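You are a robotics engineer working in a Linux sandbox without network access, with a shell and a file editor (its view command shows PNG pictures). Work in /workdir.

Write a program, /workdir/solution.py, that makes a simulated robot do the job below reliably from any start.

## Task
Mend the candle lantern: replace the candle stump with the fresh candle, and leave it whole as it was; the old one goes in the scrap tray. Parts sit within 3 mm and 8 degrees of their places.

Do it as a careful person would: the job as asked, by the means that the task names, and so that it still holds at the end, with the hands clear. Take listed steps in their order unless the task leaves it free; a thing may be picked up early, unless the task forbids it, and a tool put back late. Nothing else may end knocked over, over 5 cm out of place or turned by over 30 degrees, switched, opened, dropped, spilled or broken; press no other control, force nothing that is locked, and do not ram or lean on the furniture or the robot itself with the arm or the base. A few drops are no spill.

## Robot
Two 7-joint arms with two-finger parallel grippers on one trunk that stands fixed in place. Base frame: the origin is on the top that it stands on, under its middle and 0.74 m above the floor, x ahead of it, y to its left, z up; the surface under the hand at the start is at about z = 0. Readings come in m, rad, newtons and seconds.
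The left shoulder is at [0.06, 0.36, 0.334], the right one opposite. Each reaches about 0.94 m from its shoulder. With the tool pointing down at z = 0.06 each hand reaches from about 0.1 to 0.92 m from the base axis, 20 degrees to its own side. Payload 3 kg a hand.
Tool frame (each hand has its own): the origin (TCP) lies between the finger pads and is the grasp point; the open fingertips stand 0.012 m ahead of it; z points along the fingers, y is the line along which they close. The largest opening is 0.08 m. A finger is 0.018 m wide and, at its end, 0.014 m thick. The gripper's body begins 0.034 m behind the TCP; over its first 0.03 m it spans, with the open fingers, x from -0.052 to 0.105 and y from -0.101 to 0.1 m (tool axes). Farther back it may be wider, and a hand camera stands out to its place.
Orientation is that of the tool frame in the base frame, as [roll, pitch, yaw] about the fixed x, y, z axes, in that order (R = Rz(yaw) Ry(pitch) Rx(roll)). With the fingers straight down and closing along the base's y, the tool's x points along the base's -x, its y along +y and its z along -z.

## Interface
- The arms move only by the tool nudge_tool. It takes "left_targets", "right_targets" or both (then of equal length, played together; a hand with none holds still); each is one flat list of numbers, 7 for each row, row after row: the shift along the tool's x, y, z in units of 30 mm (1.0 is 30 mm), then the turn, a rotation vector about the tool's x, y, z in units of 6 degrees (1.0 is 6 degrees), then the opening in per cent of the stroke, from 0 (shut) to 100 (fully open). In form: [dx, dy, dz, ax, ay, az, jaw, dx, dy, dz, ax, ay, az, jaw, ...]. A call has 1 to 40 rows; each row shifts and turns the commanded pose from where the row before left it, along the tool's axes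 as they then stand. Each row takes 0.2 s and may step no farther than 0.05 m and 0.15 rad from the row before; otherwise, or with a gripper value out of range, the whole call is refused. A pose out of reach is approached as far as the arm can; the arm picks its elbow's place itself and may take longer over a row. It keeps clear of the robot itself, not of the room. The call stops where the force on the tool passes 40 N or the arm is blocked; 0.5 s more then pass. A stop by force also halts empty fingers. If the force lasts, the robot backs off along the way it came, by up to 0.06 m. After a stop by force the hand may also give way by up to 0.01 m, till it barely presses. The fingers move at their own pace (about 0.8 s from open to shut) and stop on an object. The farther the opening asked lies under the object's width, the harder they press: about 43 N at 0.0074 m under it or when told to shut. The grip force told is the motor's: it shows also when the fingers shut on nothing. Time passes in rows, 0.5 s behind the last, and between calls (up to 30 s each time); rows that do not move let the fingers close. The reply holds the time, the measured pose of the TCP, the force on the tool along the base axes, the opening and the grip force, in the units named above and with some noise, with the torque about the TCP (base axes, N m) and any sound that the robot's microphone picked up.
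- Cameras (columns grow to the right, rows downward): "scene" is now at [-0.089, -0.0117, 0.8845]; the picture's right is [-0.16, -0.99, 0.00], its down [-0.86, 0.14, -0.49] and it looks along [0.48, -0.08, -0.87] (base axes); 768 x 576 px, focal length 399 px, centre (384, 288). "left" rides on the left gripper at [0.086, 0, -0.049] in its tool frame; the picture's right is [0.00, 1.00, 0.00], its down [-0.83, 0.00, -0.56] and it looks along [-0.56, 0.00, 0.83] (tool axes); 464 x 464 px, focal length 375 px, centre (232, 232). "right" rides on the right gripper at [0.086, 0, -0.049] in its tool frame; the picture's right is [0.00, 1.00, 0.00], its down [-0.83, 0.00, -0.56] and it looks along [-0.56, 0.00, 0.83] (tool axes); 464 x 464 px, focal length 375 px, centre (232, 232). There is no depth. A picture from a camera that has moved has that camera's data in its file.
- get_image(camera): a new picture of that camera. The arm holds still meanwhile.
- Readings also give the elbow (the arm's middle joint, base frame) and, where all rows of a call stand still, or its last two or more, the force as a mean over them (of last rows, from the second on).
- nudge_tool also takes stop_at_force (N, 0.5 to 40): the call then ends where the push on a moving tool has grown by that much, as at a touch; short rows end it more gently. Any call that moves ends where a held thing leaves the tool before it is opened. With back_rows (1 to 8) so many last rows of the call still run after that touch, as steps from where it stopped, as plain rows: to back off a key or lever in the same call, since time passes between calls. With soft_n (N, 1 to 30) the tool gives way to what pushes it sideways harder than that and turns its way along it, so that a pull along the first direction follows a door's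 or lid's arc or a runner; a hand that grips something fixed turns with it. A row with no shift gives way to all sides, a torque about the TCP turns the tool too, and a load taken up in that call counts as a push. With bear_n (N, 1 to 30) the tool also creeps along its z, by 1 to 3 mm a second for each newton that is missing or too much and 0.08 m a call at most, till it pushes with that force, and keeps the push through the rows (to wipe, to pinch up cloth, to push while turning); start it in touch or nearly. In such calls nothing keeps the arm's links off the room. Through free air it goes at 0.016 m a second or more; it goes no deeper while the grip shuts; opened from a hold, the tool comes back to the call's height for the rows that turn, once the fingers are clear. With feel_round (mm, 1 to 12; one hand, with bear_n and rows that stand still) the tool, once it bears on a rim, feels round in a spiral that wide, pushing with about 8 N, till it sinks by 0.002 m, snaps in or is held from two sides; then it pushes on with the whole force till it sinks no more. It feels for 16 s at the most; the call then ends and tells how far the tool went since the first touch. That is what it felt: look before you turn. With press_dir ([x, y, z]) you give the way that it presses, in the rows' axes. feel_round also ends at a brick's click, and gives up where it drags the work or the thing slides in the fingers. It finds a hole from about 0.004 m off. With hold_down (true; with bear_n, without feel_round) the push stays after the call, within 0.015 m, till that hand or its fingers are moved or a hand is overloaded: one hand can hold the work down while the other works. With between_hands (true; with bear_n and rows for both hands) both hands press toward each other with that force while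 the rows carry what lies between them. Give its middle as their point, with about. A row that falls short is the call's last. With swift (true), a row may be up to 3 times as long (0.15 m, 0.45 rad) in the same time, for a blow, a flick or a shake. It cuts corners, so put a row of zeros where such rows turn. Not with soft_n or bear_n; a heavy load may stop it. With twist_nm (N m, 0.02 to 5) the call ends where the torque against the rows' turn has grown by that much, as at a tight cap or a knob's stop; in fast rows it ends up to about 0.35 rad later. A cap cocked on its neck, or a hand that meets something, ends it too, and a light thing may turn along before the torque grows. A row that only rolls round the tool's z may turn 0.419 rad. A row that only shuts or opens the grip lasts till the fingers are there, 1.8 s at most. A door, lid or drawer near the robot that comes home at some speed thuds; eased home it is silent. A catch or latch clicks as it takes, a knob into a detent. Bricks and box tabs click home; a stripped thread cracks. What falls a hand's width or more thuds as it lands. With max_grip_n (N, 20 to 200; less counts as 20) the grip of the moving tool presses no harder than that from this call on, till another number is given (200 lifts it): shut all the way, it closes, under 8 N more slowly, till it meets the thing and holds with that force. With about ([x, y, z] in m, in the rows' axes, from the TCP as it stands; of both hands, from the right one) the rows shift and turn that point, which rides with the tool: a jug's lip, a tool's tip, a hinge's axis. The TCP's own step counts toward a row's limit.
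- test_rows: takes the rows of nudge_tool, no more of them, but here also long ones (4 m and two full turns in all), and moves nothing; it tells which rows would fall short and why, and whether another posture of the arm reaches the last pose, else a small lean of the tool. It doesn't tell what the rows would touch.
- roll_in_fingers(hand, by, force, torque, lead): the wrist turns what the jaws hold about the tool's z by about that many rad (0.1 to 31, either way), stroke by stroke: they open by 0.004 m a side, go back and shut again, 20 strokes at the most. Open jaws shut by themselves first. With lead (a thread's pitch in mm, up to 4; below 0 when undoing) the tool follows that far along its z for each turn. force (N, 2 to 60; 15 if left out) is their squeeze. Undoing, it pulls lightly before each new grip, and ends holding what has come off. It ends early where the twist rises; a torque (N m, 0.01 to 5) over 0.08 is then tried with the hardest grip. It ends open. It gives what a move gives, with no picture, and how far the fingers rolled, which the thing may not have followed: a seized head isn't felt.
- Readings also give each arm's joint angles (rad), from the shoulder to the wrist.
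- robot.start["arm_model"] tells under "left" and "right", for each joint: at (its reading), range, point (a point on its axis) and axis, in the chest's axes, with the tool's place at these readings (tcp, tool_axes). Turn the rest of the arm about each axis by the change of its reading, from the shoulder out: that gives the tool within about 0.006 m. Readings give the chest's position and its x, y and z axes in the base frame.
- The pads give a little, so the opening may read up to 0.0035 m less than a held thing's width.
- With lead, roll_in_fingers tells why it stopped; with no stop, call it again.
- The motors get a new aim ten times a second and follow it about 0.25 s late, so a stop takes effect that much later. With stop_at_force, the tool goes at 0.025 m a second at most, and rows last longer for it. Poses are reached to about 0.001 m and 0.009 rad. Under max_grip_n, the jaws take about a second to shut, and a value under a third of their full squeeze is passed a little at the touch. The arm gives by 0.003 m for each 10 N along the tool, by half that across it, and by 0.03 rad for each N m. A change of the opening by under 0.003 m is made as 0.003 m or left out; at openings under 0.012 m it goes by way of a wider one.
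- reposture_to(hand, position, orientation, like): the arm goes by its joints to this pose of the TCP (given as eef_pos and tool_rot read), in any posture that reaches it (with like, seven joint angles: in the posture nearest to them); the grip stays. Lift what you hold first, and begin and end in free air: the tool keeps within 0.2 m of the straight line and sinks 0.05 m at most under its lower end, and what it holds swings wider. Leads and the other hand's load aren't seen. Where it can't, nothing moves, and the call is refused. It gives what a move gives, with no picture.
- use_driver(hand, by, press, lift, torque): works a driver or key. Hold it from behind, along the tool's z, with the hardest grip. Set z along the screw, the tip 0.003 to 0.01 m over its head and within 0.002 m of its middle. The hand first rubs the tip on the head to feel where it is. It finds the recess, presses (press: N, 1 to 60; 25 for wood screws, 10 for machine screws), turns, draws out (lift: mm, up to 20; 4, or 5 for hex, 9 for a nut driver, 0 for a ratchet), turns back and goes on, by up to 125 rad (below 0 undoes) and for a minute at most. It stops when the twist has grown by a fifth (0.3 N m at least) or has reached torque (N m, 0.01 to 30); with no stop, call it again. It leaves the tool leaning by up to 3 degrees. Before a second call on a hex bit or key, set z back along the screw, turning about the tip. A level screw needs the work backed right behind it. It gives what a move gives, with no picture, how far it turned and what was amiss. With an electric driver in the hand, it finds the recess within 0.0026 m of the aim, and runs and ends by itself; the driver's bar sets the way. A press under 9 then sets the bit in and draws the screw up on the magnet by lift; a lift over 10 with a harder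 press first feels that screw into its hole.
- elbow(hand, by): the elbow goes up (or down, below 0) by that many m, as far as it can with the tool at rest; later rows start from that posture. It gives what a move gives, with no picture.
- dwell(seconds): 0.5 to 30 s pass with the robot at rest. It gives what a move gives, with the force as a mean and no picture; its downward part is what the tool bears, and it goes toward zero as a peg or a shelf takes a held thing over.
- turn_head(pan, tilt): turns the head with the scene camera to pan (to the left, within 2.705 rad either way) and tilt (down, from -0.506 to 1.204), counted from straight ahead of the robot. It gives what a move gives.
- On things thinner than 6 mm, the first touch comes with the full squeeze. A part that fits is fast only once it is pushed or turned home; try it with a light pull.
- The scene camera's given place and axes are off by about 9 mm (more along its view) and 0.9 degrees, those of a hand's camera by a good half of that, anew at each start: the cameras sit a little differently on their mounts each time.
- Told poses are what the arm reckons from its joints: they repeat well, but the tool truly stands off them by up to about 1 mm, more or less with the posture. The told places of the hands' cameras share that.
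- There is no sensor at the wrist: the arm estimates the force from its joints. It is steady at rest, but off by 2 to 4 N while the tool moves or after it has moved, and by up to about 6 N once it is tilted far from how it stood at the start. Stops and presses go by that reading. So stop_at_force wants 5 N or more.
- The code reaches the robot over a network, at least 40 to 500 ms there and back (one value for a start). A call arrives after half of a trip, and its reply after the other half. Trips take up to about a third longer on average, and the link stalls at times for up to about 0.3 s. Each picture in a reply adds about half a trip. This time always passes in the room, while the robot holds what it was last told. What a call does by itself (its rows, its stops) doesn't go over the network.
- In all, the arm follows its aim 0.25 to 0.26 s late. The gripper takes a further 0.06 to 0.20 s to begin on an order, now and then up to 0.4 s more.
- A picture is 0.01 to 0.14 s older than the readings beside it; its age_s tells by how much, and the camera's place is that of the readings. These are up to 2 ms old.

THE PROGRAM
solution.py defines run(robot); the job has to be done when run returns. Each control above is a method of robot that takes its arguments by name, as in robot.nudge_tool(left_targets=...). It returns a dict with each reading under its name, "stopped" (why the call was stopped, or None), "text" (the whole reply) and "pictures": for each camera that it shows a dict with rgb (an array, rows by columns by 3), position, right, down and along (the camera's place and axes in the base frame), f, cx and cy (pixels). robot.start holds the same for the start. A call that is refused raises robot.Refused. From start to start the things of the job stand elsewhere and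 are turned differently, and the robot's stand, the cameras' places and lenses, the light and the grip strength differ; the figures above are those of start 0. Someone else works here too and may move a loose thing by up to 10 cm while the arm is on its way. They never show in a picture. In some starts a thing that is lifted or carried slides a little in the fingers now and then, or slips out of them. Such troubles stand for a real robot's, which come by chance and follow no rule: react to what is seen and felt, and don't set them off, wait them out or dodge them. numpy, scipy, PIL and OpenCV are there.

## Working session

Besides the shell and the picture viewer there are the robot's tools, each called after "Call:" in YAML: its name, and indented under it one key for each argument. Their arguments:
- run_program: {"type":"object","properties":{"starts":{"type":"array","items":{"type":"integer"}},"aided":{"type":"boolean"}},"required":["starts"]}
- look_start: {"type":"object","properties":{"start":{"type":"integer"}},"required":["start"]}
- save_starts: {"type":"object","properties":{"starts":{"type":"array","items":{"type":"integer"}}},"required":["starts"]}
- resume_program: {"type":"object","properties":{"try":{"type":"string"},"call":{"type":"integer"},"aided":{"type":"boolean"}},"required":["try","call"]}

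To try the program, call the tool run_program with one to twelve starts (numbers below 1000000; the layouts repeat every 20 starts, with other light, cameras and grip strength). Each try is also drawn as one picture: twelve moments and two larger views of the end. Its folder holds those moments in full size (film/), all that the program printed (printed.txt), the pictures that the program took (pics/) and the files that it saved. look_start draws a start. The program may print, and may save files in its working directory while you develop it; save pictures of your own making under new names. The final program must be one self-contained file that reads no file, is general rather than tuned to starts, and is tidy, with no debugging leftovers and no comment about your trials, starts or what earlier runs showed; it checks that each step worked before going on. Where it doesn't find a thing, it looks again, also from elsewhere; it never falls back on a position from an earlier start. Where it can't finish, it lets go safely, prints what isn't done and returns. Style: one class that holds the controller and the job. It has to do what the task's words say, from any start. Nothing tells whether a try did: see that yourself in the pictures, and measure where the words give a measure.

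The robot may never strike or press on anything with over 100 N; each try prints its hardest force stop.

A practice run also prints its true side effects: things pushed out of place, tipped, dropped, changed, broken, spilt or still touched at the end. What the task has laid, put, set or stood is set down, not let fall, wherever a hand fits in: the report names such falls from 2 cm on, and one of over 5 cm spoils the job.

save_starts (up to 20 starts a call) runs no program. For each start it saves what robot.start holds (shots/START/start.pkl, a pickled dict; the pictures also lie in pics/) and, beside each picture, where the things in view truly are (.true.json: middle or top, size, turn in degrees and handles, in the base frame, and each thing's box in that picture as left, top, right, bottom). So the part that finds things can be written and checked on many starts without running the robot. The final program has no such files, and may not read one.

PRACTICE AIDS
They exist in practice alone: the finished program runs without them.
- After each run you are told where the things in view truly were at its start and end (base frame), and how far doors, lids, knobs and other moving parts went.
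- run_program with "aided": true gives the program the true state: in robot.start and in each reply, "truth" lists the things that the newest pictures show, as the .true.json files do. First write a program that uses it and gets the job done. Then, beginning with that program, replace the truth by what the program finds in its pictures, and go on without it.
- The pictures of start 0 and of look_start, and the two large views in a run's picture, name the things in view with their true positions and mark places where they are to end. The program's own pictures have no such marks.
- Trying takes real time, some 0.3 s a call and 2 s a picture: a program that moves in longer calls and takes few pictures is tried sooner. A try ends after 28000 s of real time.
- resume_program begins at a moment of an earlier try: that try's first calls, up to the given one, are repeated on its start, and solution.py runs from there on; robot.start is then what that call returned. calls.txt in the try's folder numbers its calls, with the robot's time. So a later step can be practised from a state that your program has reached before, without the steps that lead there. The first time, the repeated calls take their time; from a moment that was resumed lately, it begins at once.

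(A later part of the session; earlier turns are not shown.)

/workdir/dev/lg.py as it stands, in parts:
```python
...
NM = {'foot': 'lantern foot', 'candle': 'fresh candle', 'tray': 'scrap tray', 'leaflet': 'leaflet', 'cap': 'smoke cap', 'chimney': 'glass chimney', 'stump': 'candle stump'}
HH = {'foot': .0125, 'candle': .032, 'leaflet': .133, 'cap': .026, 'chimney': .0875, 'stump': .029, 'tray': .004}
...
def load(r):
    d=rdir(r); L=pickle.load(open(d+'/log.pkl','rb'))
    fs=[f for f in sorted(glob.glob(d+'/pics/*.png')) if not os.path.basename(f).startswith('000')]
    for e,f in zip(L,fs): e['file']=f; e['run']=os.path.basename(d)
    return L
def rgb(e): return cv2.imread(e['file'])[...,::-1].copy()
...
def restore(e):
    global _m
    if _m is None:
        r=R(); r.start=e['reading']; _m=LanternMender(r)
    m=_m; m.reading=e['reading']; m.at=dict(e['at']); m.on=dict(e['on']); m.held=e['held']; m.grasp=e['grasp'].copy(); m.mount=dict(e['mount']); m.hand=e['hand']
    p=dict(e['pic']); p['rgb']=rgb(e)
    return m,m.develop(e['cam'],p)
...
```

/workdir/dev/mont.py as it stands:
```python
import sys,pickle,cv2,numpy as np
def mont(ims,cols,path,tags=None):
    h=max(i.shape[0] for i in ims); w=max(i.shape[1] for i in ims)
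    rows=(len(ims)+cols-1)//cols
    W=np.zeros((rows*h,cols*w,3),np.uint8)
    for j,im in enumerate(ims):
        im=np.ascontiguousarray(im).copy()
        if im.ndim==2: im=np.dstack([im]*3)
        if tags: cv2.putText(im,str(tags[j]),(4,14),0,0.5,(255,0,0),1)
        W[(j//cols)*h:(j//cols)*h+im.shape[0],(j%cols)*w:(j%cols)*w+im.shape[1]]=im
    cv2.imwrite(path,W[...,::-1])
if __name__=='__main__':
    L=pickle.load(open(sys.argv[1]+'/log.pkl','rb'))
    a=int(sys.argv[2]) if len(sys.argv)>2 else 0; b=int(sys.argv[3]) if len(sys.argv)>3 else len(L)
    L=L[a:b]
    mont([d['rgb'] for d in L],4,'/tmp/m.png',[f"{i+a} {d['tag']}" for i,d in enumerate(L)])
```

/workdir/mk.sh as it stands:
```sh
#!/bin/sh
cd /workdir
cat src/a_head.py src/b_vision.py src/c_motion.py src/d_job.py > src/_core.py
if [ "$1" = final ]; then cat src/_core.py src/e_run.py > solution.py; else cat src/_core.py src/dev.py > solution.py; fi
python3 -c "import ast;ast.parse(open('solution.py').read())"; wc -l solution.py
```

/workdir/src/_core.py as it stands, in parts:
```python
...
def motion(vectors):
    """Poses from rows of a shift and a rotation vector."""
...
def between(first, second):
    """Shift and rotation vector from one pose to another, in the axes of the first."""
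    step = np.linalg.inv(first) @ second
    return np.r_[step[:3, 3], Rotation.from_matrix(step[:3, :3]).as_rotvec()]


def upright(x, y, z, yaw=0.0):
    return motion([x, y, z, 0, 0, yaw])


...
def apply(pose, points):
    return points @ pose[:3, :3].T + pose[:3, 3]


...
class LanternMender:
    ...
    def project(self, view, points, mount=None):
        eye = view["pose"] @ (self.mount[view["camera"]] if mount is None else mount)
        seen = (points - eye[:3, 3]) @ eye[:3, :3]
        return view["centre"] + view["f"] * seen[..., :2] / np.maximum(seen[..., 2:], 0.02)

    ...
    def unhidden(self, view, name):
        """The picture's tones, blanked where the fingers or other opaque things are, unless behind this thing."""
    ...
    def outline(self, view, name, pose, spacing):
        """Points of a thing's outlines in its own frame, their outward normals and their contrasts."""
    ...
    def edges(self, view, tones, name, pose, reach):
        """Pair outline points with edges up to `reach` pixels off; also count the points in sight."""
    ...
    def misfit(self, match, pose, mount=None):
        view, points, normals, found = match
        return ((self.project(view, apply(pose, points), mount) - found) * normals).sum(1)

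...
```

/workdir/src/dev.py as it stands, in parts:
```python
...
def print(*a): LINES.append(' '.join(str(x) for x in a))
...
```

View /workdir/start0/pics/000_scene.png

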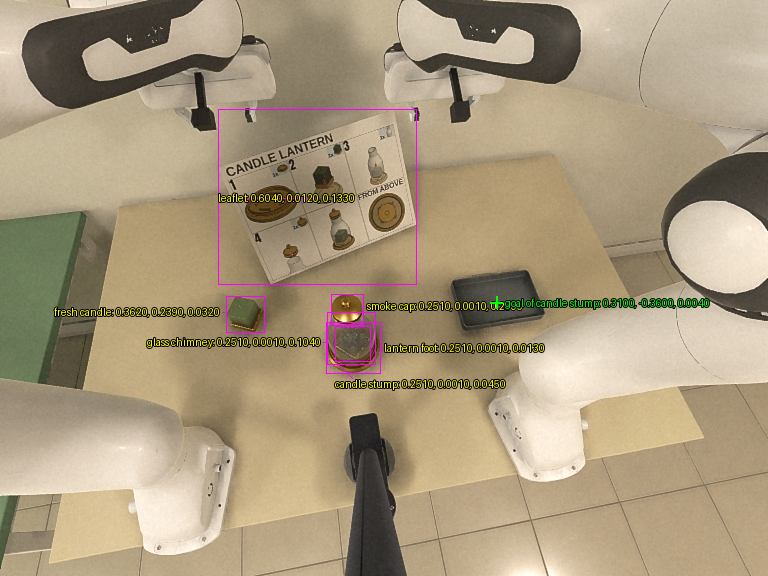

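```bash
cd /workdir; ls; ls runs; cat dev/sub.py dev/lg.py dev/ev.sh; ls dev; cat runs/009_start4/dev.txt | cut -c1-170 | head -80
```

```text
dev
mk.sh
pics
runs
shots
solution.py
src
start0
002_start0
003_start0
004_start0
005_start0
006_start15
007_start15
008_start15
009_start0
009_start4
010_start0
010_start1
010_start2
010_start3
010_start5
010_start6
011_start0
011_start1
011_start10
011_start2
011_start3
011_start5
011_start6
011_start7
011_start8
011_start9
012_start5
013_start11
013_start12
013_start13
013_start14
013_start15
013_start16
013_start17
013_start18
013_start19
013_start25
013_start45
013_start5
def sub(f,a,b,n=1):
    f='/workdir/src/'+f; s=open(f).read(); assert s.count(a)==n,(f,a,s.count(a)); open(f,'w').write(s.replace(a,b))

def between(f,a,b,new):
    f='/workdir/src/'+f; s=open(f).read(); i=s.index(a); j=s.index(b,i) if b else len(s); open(f,'w').write(s[:i]+new+s[j:])
import sys,glob,pickle,cv2,numpy as np,os
sys.path.insert(0,'/workdir/dev')
from mont import mont
exec(open('/workdir/src/_core.py').read())
np.set_printoptions(precision=2, suppress=True, linewidth=200)
NM = {'foot': 'lantern foot', 'candle': 'fresh candle', 'tray': 'scrap tray', 'leaflet': 'leaflet', 'cap': 'smoke cap', 'chimney': 'glass chimney', 'stump': 'candle stump'}
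HH = {'foot': .0125, 'candle': .032, 'leaflet': .133, 'cap': .026, 'chimney': .0875, 'stump': .029, 'tray': .004}
def rdir(r): return r if os.path.isdir(str(r)) else glob.glob(f'/workdir/runs/{int(r):03d}_*')[0]
def load(r):
    d=rdir(r); L=pickle.load(open(d+'/log.pkl','rb'))
    fs=[f for f in sorted(glob.glob(d+'/pics/*.png')) if not os.path.basename(f).startswith('000')]
    for e,f in zip(L,fs): e['file']=f; e['run']=os.path.basename(d)
    return L
def rgb(e): return cv2.imread(e['file'])[...,::-1].copy()
class R: pass
_m=None
def restore(e):
    global _m
    if _m is None:
        r=R(); r.start=e['reading']; _m=LanternMender(r)
    m=_m; m.reading=e['reading']; m.at=dict(e['at']); m.on=dict(e['on']); m.held=e['held']; m.grasp=e['grasp'].copy(); m.mount=dict(e['mount']); m.hand=e['hand']
    p=dict(e['pic']); p['rgb']=rgb(e)
    return m,m.develop(e['cam'],p)
def draw(im,m,v,name,pose,col=(255,0,0)):
    pts,n,c=m.outline(v,name,pose,4)
    for u in m.project(v,apply(pose,pts)):
        if (u>=0).all() and u[0]<im.shape[1]-1 and u[1]<im.shape[0]-1: im[int(u[1]+.5),int(u[0]+.5)]=col
if __name__=='__main__':
    L=load(sys.argv[1]); a=int(sys.argv[2]) if len(sys.argv)>2 else 0; b=int(sys.argv[3]) if len(sys.argv)>3 else 9999
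    L=[e for e in L if a<=e['n']<=b and (e['cam']!='scene' or a==b)]
    k=0.75 if len(L)>8 else 1
    mont([cv2.resize(rgb(e),None,fx=k,fy=k,interpolation=cv2.INTER_AREA) for e in L],min(len(L),5 if k<1 else 4),'/tmp/m.png',[f"{e['n']} {e['where'][0]}" for e in L])
#!/bin/sh
# events of a run, repeats folded
for d in /workdir/runs/$1_start*; do echo "#### $d"; grep -v -E "survey|\] \[.*spot|picked  |\] touch -?[01]\.|^== |\] held |whole again|mount " $d/dev.txt | sed 's/hand out of reach, approached as far as the arm can//; s/(1 is at the shoulder)//; s/the commanded pose.* z / z /' | cut -c1-${2:-175} | awk '{k=$0; gsub(/[0-9.]+/,"",k); if (c[k]++<2 || $0 ~ /TRUE|touch|slipped/) print}' | head -${3:-30}; done
ba.py
base.py
cal0.npy
e1.py
e2.py
e3.py
ev.sh
geo.py
hough.py
kin.py
lg.py
mont.py
plan.py
prof.py
sub.pycat: runs/009_start4/dev.txt: No such file or directory
```

```bash
cd /workdir; for d in runs/009* runs/010* runs/011* runs/013*; do echo $d $(ls $d/pics/*.png | wc -l) $(ls $d | tr '\n' ' '); done; python3 dev/lg.py runs/011_start2; cat runs/011_start2/dev.txt | cut -c1-170 | head -60
```

```text
runs/009_start0 56 calls.txt film film.png log.pkl pics printed.txt solution.py
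runs/009_start4 46 calls.txt film film.png log.pkl pics printed.txt solution.py
runs/010_start0 35 calls.txt film film.png log.pkl pics printed.txt solution.py
runs/010_start1 22 calls.txt film film.png log.pkl pics printed.txt solution.py
runs/010_start2 67 calls.txt film film.png log.pkl pics printed.txt solution.py
runs/010_start3 36 calls.txt film film.png log.pkl pics printed.txt solution.py
runs/010_start5 77 calls.txt film film.png log.pkl pics printed.txt solution.py
runs/010_start6 28 calls.txt film film.png log.pkl pics printed.txt solution.py
runs/011_start0 62 calls.txt dev.txt film film.png log.pkl pics printed.txt solution.py
runs/011_start1 31 calls.txt dev.txt film film.png log.pkl pics printed.txt solution.py
runs/011_start10 53 calls.txt dev.txt film film.png log.pkl pics printed.txt solution.py
runs/011_start2 58 calls.txt dev.txt film film.png log.pkl pics printed.txt solution.py
runs/011_start3 67 calls.txt dev.txt film film.png log.pkl pics printed.txt solution.py
runs/011_start5 74 calls.txt dev.txt film film.png log.pkl pics printed.txt solution.py
runs/011_start6 31 calls.txt dev.txt film film.png log.pkl pics printed.txt solution.py
runs/011_start7 31 calls.txt dev.txt film film.png log.pkl pics printed.txt solution.py
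runs/011_start8 52 calls.txt dev.txt film film.png log.pkl pics printed.txt solution.py
runs/011_start9 30 calls.txt dev.txt film film.png log.pkl pics printed.txt solution.py
runs/013_start11 31 calls.txt dev.txt film film.png log.pkl pics printed.txt solution.py
runs/013_start12 28 calls.txt dev.txt film film.png log.pkl pics printed.txt solution.py
runs/013_start13 36 calls.txt dev.txt film film.png log.pkl pics printed.txt solution.py
runs/013_start14 55 calls.txt dev.txt film film.png log.pkl pics printed.txt solution.py
runs/013_start15 32 calls.txt dev.txt film film.png log.pkl pics printed.txt solution.py
runs/013_start16 31 calls.txt dev.txt film film.png log.pkl pics printed.txt solution.py
runs/013_start17 60 calls.txt dev.txt film film.png log.pkl pics printed.txt solution.py
runs/013_start18 29 calls.txt dev.txt film film.png log.pkl pics printed.txt solution.py
runs/013_start19 48 calls.txt dev.txt film film.png log.pkl pics printed.txt solution.py
runs/013_start25 32 calls.txt dev.txt film film.png log.pkl pics printed.txt solution.py
runs/013_start45 31 calls.txt dev.txt film film.png log.pkl pics printed.txt solution.py
runs/013_start5 31 calls.txt dev.txt film film.png log.pkl pics printed.txt solution.py
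   survey {'foot': (array([394.9,  87.1]), 'err [  0.9 -19.9  -0.5] yaw 7.0 tilt 0.0/0'), 'candle': (array([219.1, 212. ]), 'err [ -0.9 -17.   -0. ] yaw 2.3 tilt 0.0/0'),
== cap -> table call 10 t=28.4 real 30
   [39] picked  cap left gap 0.0152 [  0.5   0.  -48.5] q [ 0.  -0.4  0.6  2.6  0.3  0.9 -1.5]
   [46] touch -0.2 at [218.8  39.1  48.6] xy off [-0. -0.]
== chimney -> table call 50 t=98.4 real 81
   [65] picked  chimney left gap 0.0534 [  -0.     0.  -156.1] q [-0.1 -0.4  0.8  2.6  0.3  0.9 -1. ]
   [75] touch -0.1 at [399.2 399.6 156.7] xy off [-0.4 -0. ]
== stump -> tray call 79 t=131.5 real 117
   [95] picked  stump left gap 0.0572 [  0.6   0.  -27.4] q [-1.4 -0.4  2.2  2.6  0.8  0.4 -0. ]
   [107] touch -0.1 at [ 309.3 -210.2   31.6] xy off [ 0.6 -0.8]
== candle -> foot call 111 t=182.1 real 153
   [146] picked  candle right gap 0.0498 [  0.9   0.  -38.1] q [ 1.3  0.6  0.   2.  -0.   0.6 -0.7]
   [157] touch 0.5 at [393.9 106.3  53.7] xy off [-0.1 -0. ]
== chimney -> foot call 161 t=275.2 real 214
   [179] picked  chimney left gap 0.0534 [  -0.3    0.  -156.7] q [-0.3 -0.4  0.3  2.9  0.2  0.6 -1.4]
   [189] touch 0.3 at [394.7 107.4 173.2] xy off [0.2 0.2]
== cap -> foot call 193 t=332.3 real 251
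   [208] picked  cap left gap 0.0152 [  0.4   0.  -48.1] q [ 0.4  0.1  0.7  2.8 -0.3  0.2 -0.6]
   [216] touch -0.1 at [394.3 107.9 231.5] xy off [ 0.1 -0.3]
The lantern is whole again with the fresh candle; the stump is in the scrap tray.
END calls 222 pics 55 t 374.4 real 277
```

View /tmp/m.png

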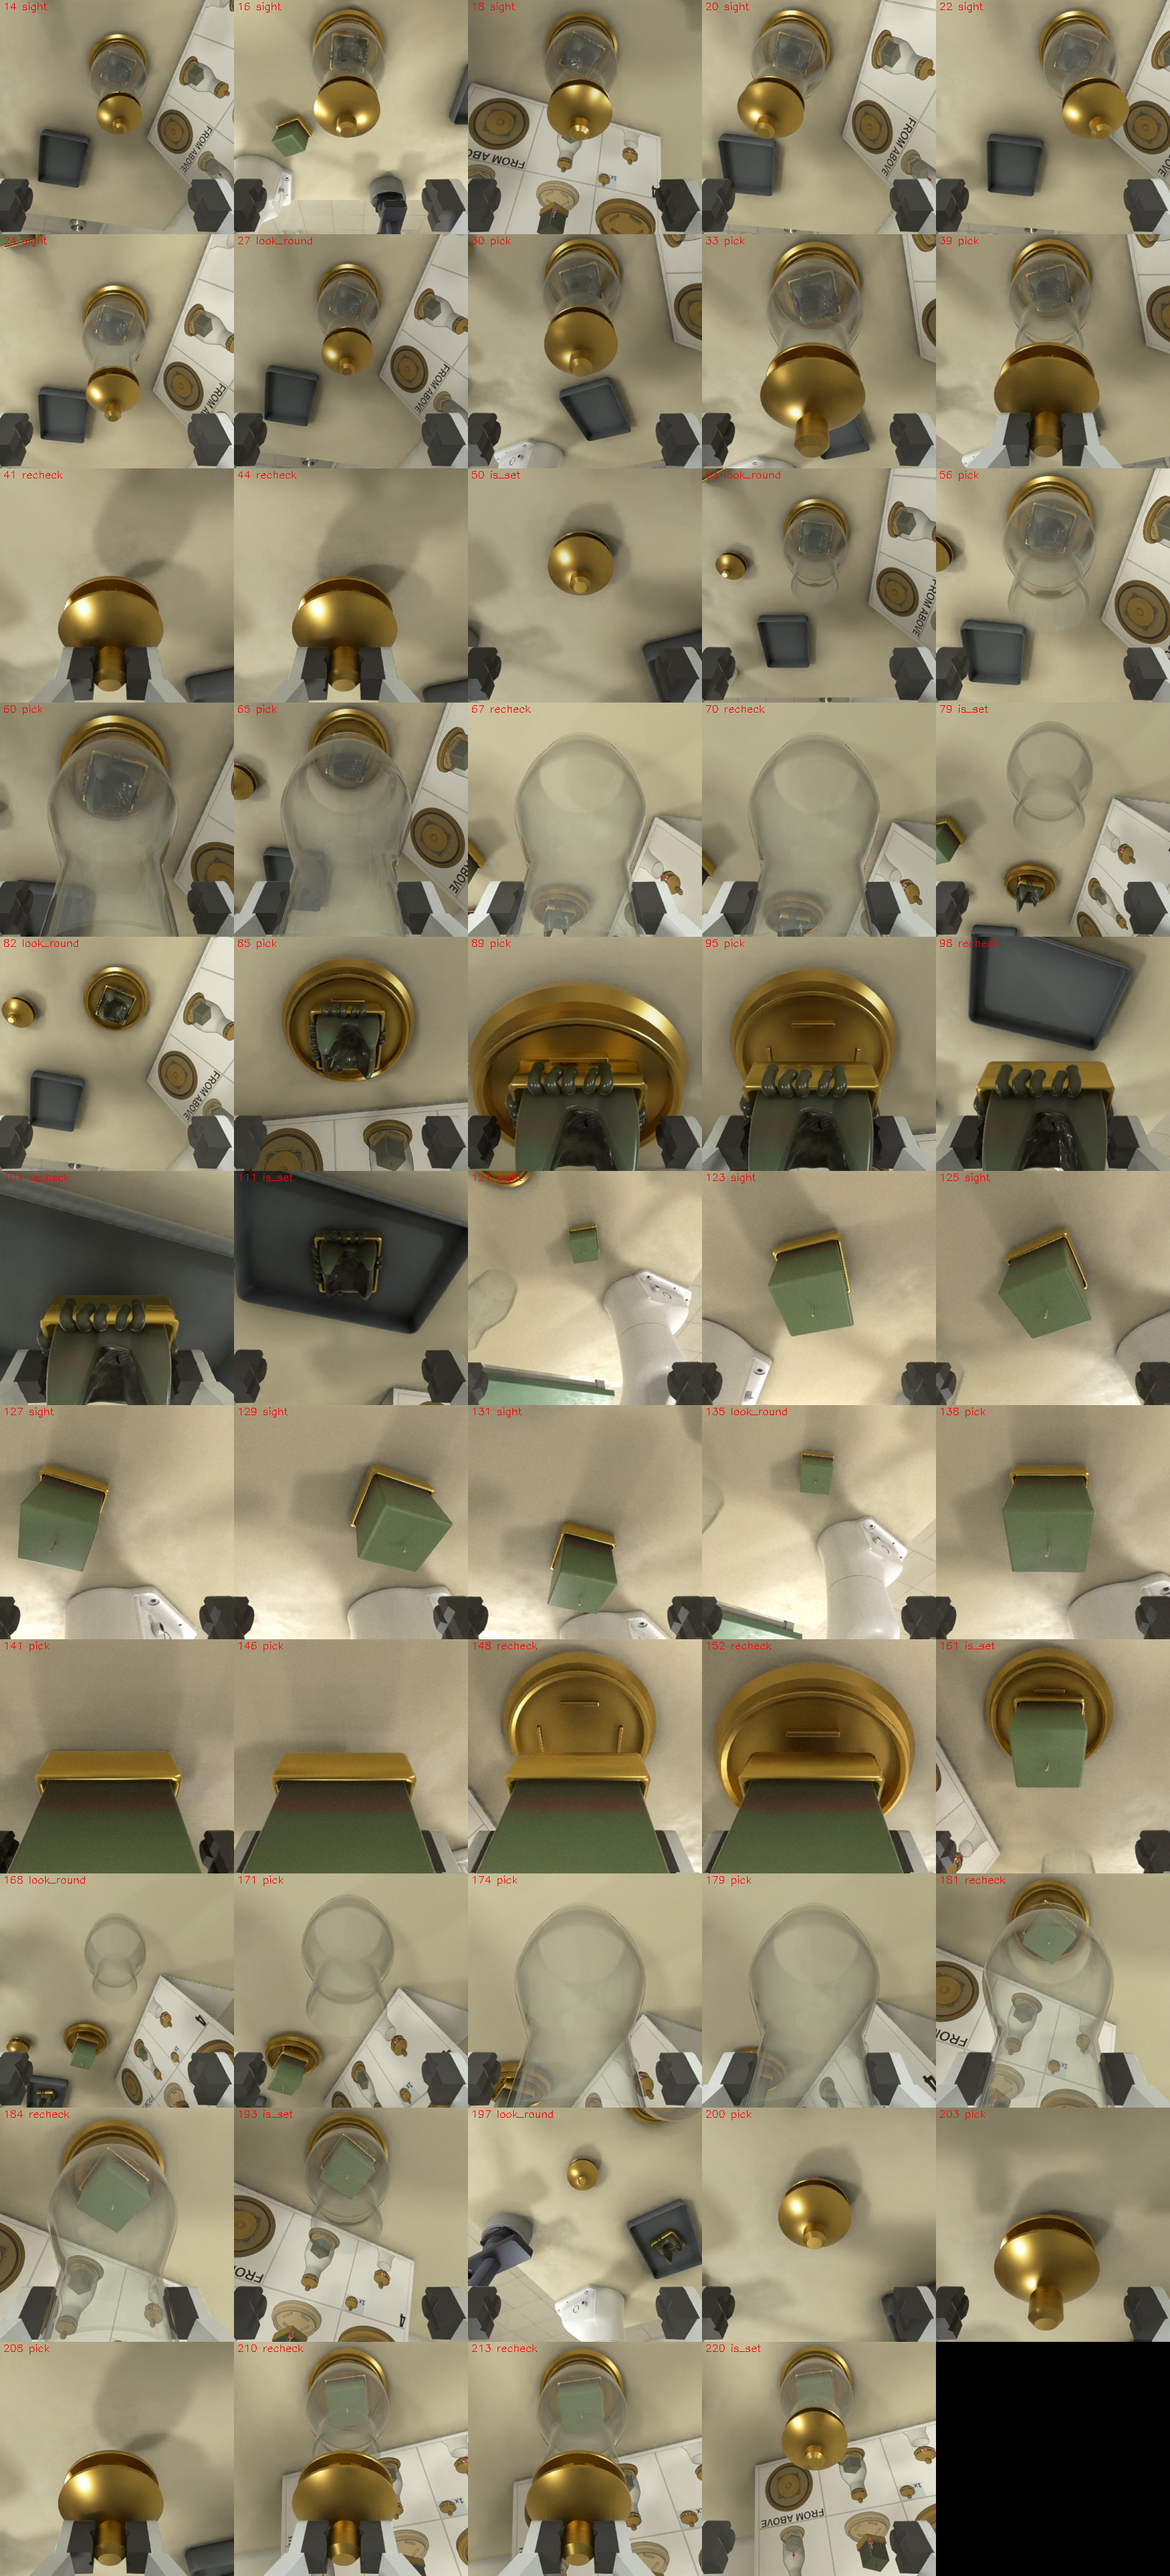

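```bash
cd /workdir; python3 - <<'E'
import sys; sys.path.insert(0,'dev')
from lg import *
L=load('runs/011_start2')
for e in L[8:9]+L[12:13]:
    print(e['n'],e['where'],e['held']); 
    for k,t in e['truth'].items(): print(k,t)
    print({k:v for k,v in e['pic'].items()})
E
cat dev/ba.py | head -60
```

```text
30 ['pick', 'pick'] None
foot {'name': 'lantern foot', 'centre': [0.394, 0.107, 0.013], 'size': [0.124, 0.124, 0.025], 'yaw': -97.0, 'tilt': 0, 'foot_top_z': [0.0, 0.025]}
candle {'name': 'fresh candle', 'centre': [0.22, 0.229, 0.032], 'size': [0.058, 0.058, 0.064], 'yaw': 24.0, 'tilt': 0, 'foot_top_z': [0.0, 0.064]}
chimney {'name': 'glass chimney', 'centre': [0.394, 0.107, 0.104], 'size': [0.104, 0.104, 0.175], 'yaw': -97.0, 'tilt': 0, 'foot_top_z': [0.016, 0.191]}
cap {'name': 'smoke cap', 'centre': [0.394, 0.107, 0.209], 'size': [0.058, 0.058, 0.052], 'yaw': -97.0, 'tilt': 0, 'foot_top_z': [0.183, 0.235]}
stump {'name': 'candle stump', 'centre': [0.394, 0.107, 0.045], 'size': [0.058, 0.058, 0.058], 'yaw': -97.0, 'tilt': 0, 'foot_top_z': [0.016, 0.074]}
tray {'name': 'scrap tray', 'centre': [0.31, -0.21, 0.013], 'size': [0.2, 0.13, 0.026], 'yaw': -90.0, 'tilt': 0, 'foot_top_z': [0.0, 0.026]}
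leaflet {'name': 'leaflet', 'centre': [0.615, 0.141, 0.133], 'size': [0.42, 0.193, 0.265], 'yaw': -89.0, 'tilt': 0, 'foot_top_z': [0.0, 0.265]}
{'position': array([0.43, 0.19, 0.33]), 'right': array([ 0.93, -0.37,  0.  ]), 'down': array([-0.31, -0.77,  0.56]), 'along': array([-0.21, -0.52, -0.83]), 'f': 375.4, 'cx': 232.0, 'cy': 232.0, 'age_s': 0.091}
44 ['recheck', 'place'] cap
foot {'name': 'lantern foot', 'centre': [0.394, 0.107, 0.013], 'size': [0.124, 0.124, 0.025], 'yaw': -97.0, 'tilt': 0, 'foot_top_z': [0.0, 0.025]}
candle {'name': 'fresh candle', 'centre': [0.22, 0.229, 0.032], 'size': [0.058, 0.058, 0.064], 'yaw': 24.0, 'tilt': 0, 'foot_top_z': [0.0, 0.064]}
chimney {'name': 'glass chimney', 'centre': [0.394, 0.107, 0.104], 'size': [0.104, 0.104, 0.175], 'yaw': -97.0, 'tilt': 0, 'foot_top_z': [0.016, 0.191]}
cap {'name': 'smoke cap', 'centre': [0.219, 0.04, 0.041], 'size': [0.058, 0.058, 0.052], 'yaw': -97.0, 'tilt': 0, 'foot_top_z': [0.015, 0.067]}
stump {'name': 'candle stump', 'centre': [0.394, 0.107, 0.045], 'size': [0.058, 0.058, 0.058], 'yaw': -97.0, 'tilt': 0, 'foot_top_z': [0.016, 0.074]}
tray {'name': 'scrap tray', 'centre': [0.31, -0.21, 0.013], 'size': [0.2, 0.13, 0.026], 'yaw': -90.0, 'tilt': 0, 'foot_top_z': [0.0, 0.026]}
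leaflet {'name': 'leaflet', 'centre': [0.615, 0.141, 0.133], 'size': [0.42, 0.193, 0.265], 'yaw': -89.0, 'tilt': 0, 'foot_top_z': [0.0, 0.265]}
{'position': array([0.25, 0.12, 0.11]), 'right': array([ 0.93, -0.38,  0.  ]), 'down': array([-0.31, -0.76,  0.56]), 'along': array([-0.21, -0.52, -0.83]), 'f': 375.4, 'cx': 232.0, 'cy': 232.0, 'age_s': 0.099}
import pickle,cv2,numpy as np,itertools
from scipy.spatial.transform import Rotation as Rot
from scipy.optimize import least_squares
np.set_printoptions(precision=4, suppress=True, linewidth=200)
L=pickle.load(open('runs/002_start0/log.pkl','rb'))+pickle.load(open('runs/003_start0/log.pkl','rb'))[:26]
sift=cv2.SIFT_create(contrastThreshold=0.03)
def camR(d): return np.stack([d['right'],d['down'],d['along']],1)
yaw=np.radians(-72); ex=np.array([np.cos(yaw),np.sin(yaw),0]); ey=np.array([-np.sin(yaw),np.cos(yaw),0])
o=np.array([0.604,0.012,0])-ey*0.0965; up=ey*0.0965+np.array([0,0,0.265]); up/=np.linalg.norm(up)
def proj(d,P):
    q=(P-d['position'])@camR(d); return np.stack([d['cx']+d['f']*q[...,0]/q[...,2],d['cy']+d['f']*q[...,1]/q[...,2]],-1),q[...,2]
F=[]
res=0.0006
xs=np.arange(-0.22,0.22,res); ys=np.arange(0.29,-0.01,-res)
P=o+xs[None,:,None]*ex+ys[:,None,None]*up
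for d in L:
    uv,z=proj(d,P); uv=uv.astype(np.float32); uv[z<0.02]=-10
    im=cv2.remap(cv2.cvtColor(d['rgb'],cv2.COLOR_RGB2GRAY),uv[...,0],uv[...,1],cv2.INTER_CUBIC)
    m=((uv>4).all(-1)&(uv<460).all(-1)&((uv[...,1]<355)|((uv[...,0]>90)&(uv[...,0]<345)))).astype(np.uint8)
    k,de=sift.detectAndCompute(im,cv2.erode(m,np.ones((15,15))))
    pts=np.array([x.pt for x in k]).reshape(-1,2)
    F.append((pts,de,proj(d,o+(xs[0]+pts[:,:1]*res)*ex+(ys[0]-pts[:,1:]*res)*up)[0]))
M=[]
bf=cv2.BFMatcher()
for i,j in itertools.combinations(range(len(L)),2):
    if len(F[i][0])<10 or len(F[j][0])<10: continue
    if np.linalg.norm(L[i]['position']-L[j]['position'])<0.02: continue
    for m,n in bf.knnMatch(F[i][1],F[j][1],k=2):
        if m.distance<0.7*n.distance and np.linalg.norm(F[i][0][m.queryIdx]-F[j][0][m.trainIdx])<25:
            M.append((i,j,*F[i][2][m.queryIdx],*F[j][2][m.trainIdx]))
M=np.array(M); print(len(M))
I=M[:,0].astype(int);J=M[:,1].astype(int)
Rs=np.array([camR(d) for d in L]); Ps=np.array([d['position'] for d in L])
def resid(x):
    dR=Rot.from_rotvec(x[3:6]).as_matrix(); f=375.4*(1+x[9]) if len(x)>9 else 375.4; k1=x[10] if len(x)>10 else 0
    n=np.cross(ex,up)+x[6]*ex+x[7]*up; oo=o+x[8]*np.cross(ex,up)
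    out=[]
    for idx,uv in ((I,M[:,2:4]),(J,M[:,4:6])):
        v=(uv-231.5)/f; v=v*(1+k1*(v**2).sum(1,keepdims=True))
        ray=np.einsum('nij,nj->ni',Rs[idx]@dR,np.c_[v,np.ones(len(v))]); c=Ps[idx]+Rs[idx]@x[:3]
        out.append(c+ray*(((oo-c)@n)/(ray@n))[:,None])
    return ((out[0]-out[1])@np.stack([ex,up],1)).ravel()*1000
for n in (9,10,11):
    r=least_squares(resid,np.zeros(n),loss='cauchy',f_scale=0.4,x_scale=0.01)
    print(r.x, np.median(np.abs(r.fun)))
```

```bash
cd /workdir; cat > dev/ds.py <<'E'
"""dataset with true poses and mounts estimated from the truth"""
import sys; sys.path.insert(0,'/workdir/dev')
from lg import *
RUNS=sorted(d for d in glob.glob('/workdir/runs/*') if os.path.exists(d+'/log.pkl') and int(os.path.basename(d)[:3])>=9 and '012_' not in d)
H2=dict(HH,tray=.013)
def tpose(e,name):
    t=e['truth'].get(name)
    if not t or 'centre' not in t or (t.get('tilt') or 0)>0: return None
    c=np.array(t['centre']); z=c[2]-H2[name]
    for s in (0,0.004,0.016,0.183):
        if abs(z-s)<0.0011 and e['held']!=name: z=s
    return upright(c[0],c[1],z,np.radians(t['yaw']))
def truthify(m,e):
    for n in NM:
        p=tpose(e,n)
        if p is not None: m.at[n]=p
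MF='/workdir/dev/mounts.pkl'
MOUNTS=pickle.load(open(MF,'rb')) if os.path.exists(MF) else {}
def true_view(e):
    m,v=restore(e); truthify(m,e)
    m.mount[e['cam']]=MOUNTS.get((e['run'],e['cam']),np.eye(4)); return m,v
E
cat > dev/mnt.py <<'E'
import sys; sys.path.insert(0,'/workdir/dev')
from ds import *
from multiprocessing import Pool
def one(d):
    L=load(d); out={}
    for cam in ('left','right'):
        E=[e for e in L if e['cam']==cam]
        if len(E)<5: continue
        items=[]
        for e in E:
            m,v=restore(e); truthify(m,e)
            for n in ('foot','cap','candle'):
                p=tpose(e,n)
                if p is None or e['held']==n or (n=='candle' and e['on'][n]=='foot' and e['on']['chimney']=='foot'): continue
                if e['held'] and n!='foot' or e['held']=='chimney': continue
                u=m.project(v,p[:3,3],np.eye(4))
                if (u<10).any() or u[0]>454 or u[1]>400: continue
                items.append((v,m.unhidden(v,n),n,p))
        x=between(np.eye(4),MOUNTS.get((os.path.basename(d),cam),np.eye(4)))
        for reach in ((14,10,6,4,3,3) if not x.any() else (4,3,3)):
            m.mount[cam]=motion(x)
            M=[(m.edges(v,t,n,p,reach)[0],p) for v,t,n,p in items]
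            def f(x):
                mo=motion(x); return np.concatenate([m.misfit(a,p,mo)*min(1,np.linalg.norm((a[0]['pose']-p)[:3,3])/0.25) for a,p in M]+[x/0.005])
            r=least_squares(f,x,loss='soft_l1',f_scale=0.5,x_scale=0.005,max_nfev=15); x=r.x
        out[os.path.basename(d),cam]=motion(x)
        print(os.path.basename(d),cam,len(items),x*1000,np.median(np.abs(r.fun)).round(2),flush=True)
    return out
if __name__=='__main__':
    R_={}
    with Pool(2) as P:
        for o in P.imap(one,[d for d in RUNS if len(sys.argv)<2 or any(os.path.basename(d).startswith(a) for a in sys.argv[1:])]): R_.update(o)
    MOUNTS.update(R_); pickle.dump(MOUNTS,open(MF,'wb'))
E
./mk.sh; export OMP_NUM_THREADS=1 OPENBLAS_NUM_THREADS=1; time python3 dev/mnt.py
```

```text
1022 solution.py
009_start0 left 14 [ 4.55 -5.46 -9.07 -4.24  3.22  4.92] 0.42
009_start0 right 34 [ 7.35 -4.15 -2.22  1.59  1.5  17.18] 0.62
009_start4 left 51 [  2.23  -1.03   2.93  -1.03  -5.47 -10.59] 0.69
010_start1 left 23 [ 1.92 -5.88  4.1  -2.25 -5.11 -4.64] 0.56
010_start0 left 36 [ 4.74 -5.43 -8.77 -4.73  1.79  6.35] 0.54
010_start2 left 28 [ 2.46  1.13  2.91  0.29  8.15 -6.38] 0.48
010_start2 right 39 [ -2.4   -4.68   2.28 -26.99  25.59 -39.34] 1.03
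010_start3 right 88 [-0.98 -9.74  0.73  1.81  3.67  6.51] 0.8
010_start6 left 44 [  3.66  -4.96 -11.63   2.15   1.94   0.26] 0.64
010_start5 left 47 [ 0.74  0.8  -0.35 -3.94  1.86  5.29] 0.73
011_start0 left 27 [ 3.86 -5.54 -8.83 -5.4   5.87  2.95] 0.54
010_start5 right 29 [-0.38 -1.4  -1.25 -2.89 -6.19 -3.98] 0.77
011_start1 left 31 [ 1.45 -5.74  4.72 -1.99 -3.93 -5.04] 0.46
011_start0 right 48 [ 7.27 -3.85 -1.84  2.78  1.4  20.78] 0.58
011_start2 left 47 [ 2.36  1.25  2.87  0.39  9.11 -6.8 ] 0.6
011_start10 left 51 [ -4.36  -0.67   6.82   4.34   2.55 -13.91] 0.85
011_start3 left 7 [ 1.63  1.23 -9.89  3.33 -2.37 -9.85] 0.6
011_start2 right 13 [-1.05 -1.94  5.89 -9.84 15.47 -9.54] 1.19
011_start5 left 44 [ 0.97  0.87 -0.23 -3.48  0.24  6.33] 0.51
011_start3 right 63 [-0.41 -9.8   0.86  1.97  1.67 10.31] 0.73
011_start5 right 24 [  0.41  -2.28  -1.15  -6.7  -10.41   3.17] 0.88
011_start6 left 34 [  4.31  -4.67 -10.71   5.     0.35   0.58] 0.56
011_start7 left 33 [  0.92  -1.01  -6.02 -12.23   1.85  -2.42] 0.47
011_start9 left 35 [  1.77  -1.17   0.34  -9.18   5.54 -14.92] 0.48
011_start8 right 50 [-3.42  0.09 -6.04 -3.74  1.85  2.97] 0.65
013_start11 left 33 [ -1.54  -6.56  -7.31 -16.61  -8.37  -6.21] 0.42
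013_start12 right 41 [  0.34  -5.46  -8.95 -10.84   0.59  -2.06] 0.59
013_start13 left 13 [ 1.24  6.22 -4.09 -5.73  4.88  1.17] 0.77
013_start13 right 37 [ 2.37 -0.98  1.81 -6.69 -0.06  2.88] 0.64
013_start14 left 48 [-1.38  4.17  3.55 -7.25  8.03  3.81] 0.54
013_start15 left 31 [-3.33  2.7   7.14 16.27  4.    1.96] 1.05
013_start16 right 47 [ 0.05  2.69 -0.1   1.56  3.72  9.15] 0.81
013_start18 right 30 [ 0.99 -2.1  -2.55 -3.8   1.37  2.1 ] 0.4
013_start17 left 57 [  3.6  -10.25  -1.86  -4.77  -9.49   4.09] 0.6
013_start19 left 19 [-1.01  0.96 -3.08 -3.61  0.23  1.75] 0.72
013_start25 left 34 [  3.51  -0.08   3.1    4.17   2.28 -15.62] 0.48
013_start19 right 38 [ 0.39 -2.53 -4.54  1.56 10.22  6.55] 0.64
013_start45 left 32 [-1.76 -2.61  1.6   8.2   3.93 -4.64] 0.59
013_start5 left 30 [ 1.18  0.96 -0.35 -3.44 -1.05  8.37] 0.46
real	0m16.780s
user	0m30.113s
sys	0m1.751s
```

```bash
cd /workdir; cat > dev/ov.py <<'E'
import sys; sys.path.insert(0,'/workdir/dev')
from ds import *
def ov(e,names,k=2,pose=None,true=True):
    m,v=true_view(e) if true else restore(e)
    im=cv2.resize(rgb(e),None,fx=k,fy=k,interpolation=cv2.INTER_CUBIC)
    for n in names:
        p=m.at[n] if pose is None else pose
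        pts,nn,c=m.outline(v,n,p,6)
        for u in (m.project(v,apply(p,pts))+.5)*k-.5:
            if (u>=0).all() and u[0]<im.shape[1]-1 and u[1]<im.shape[0]-1: cv2.circle(im,(int(u[0]*16+.5),int(u[1]*16+.5)),14,(255,0,0),-1,cv2.LINE_AA,4)
    return im
if __name__=='__main__':
    L=load(sys.argv[1]); ims=[]
    for a in sys.argv[2:]:
        n,names=a.split(':'); e=[e for e in L if e['n']==int(n)][0]; ims.append(ov(e,names.split(',')))
    mont(ims,2,'/tmp/m.png',sys.argv[2:])
E
python3 dev/ov.py runs/011_start2 33:cap,foot 174:chimney 152:foot 171:chimney
```

```text
(no output)
```

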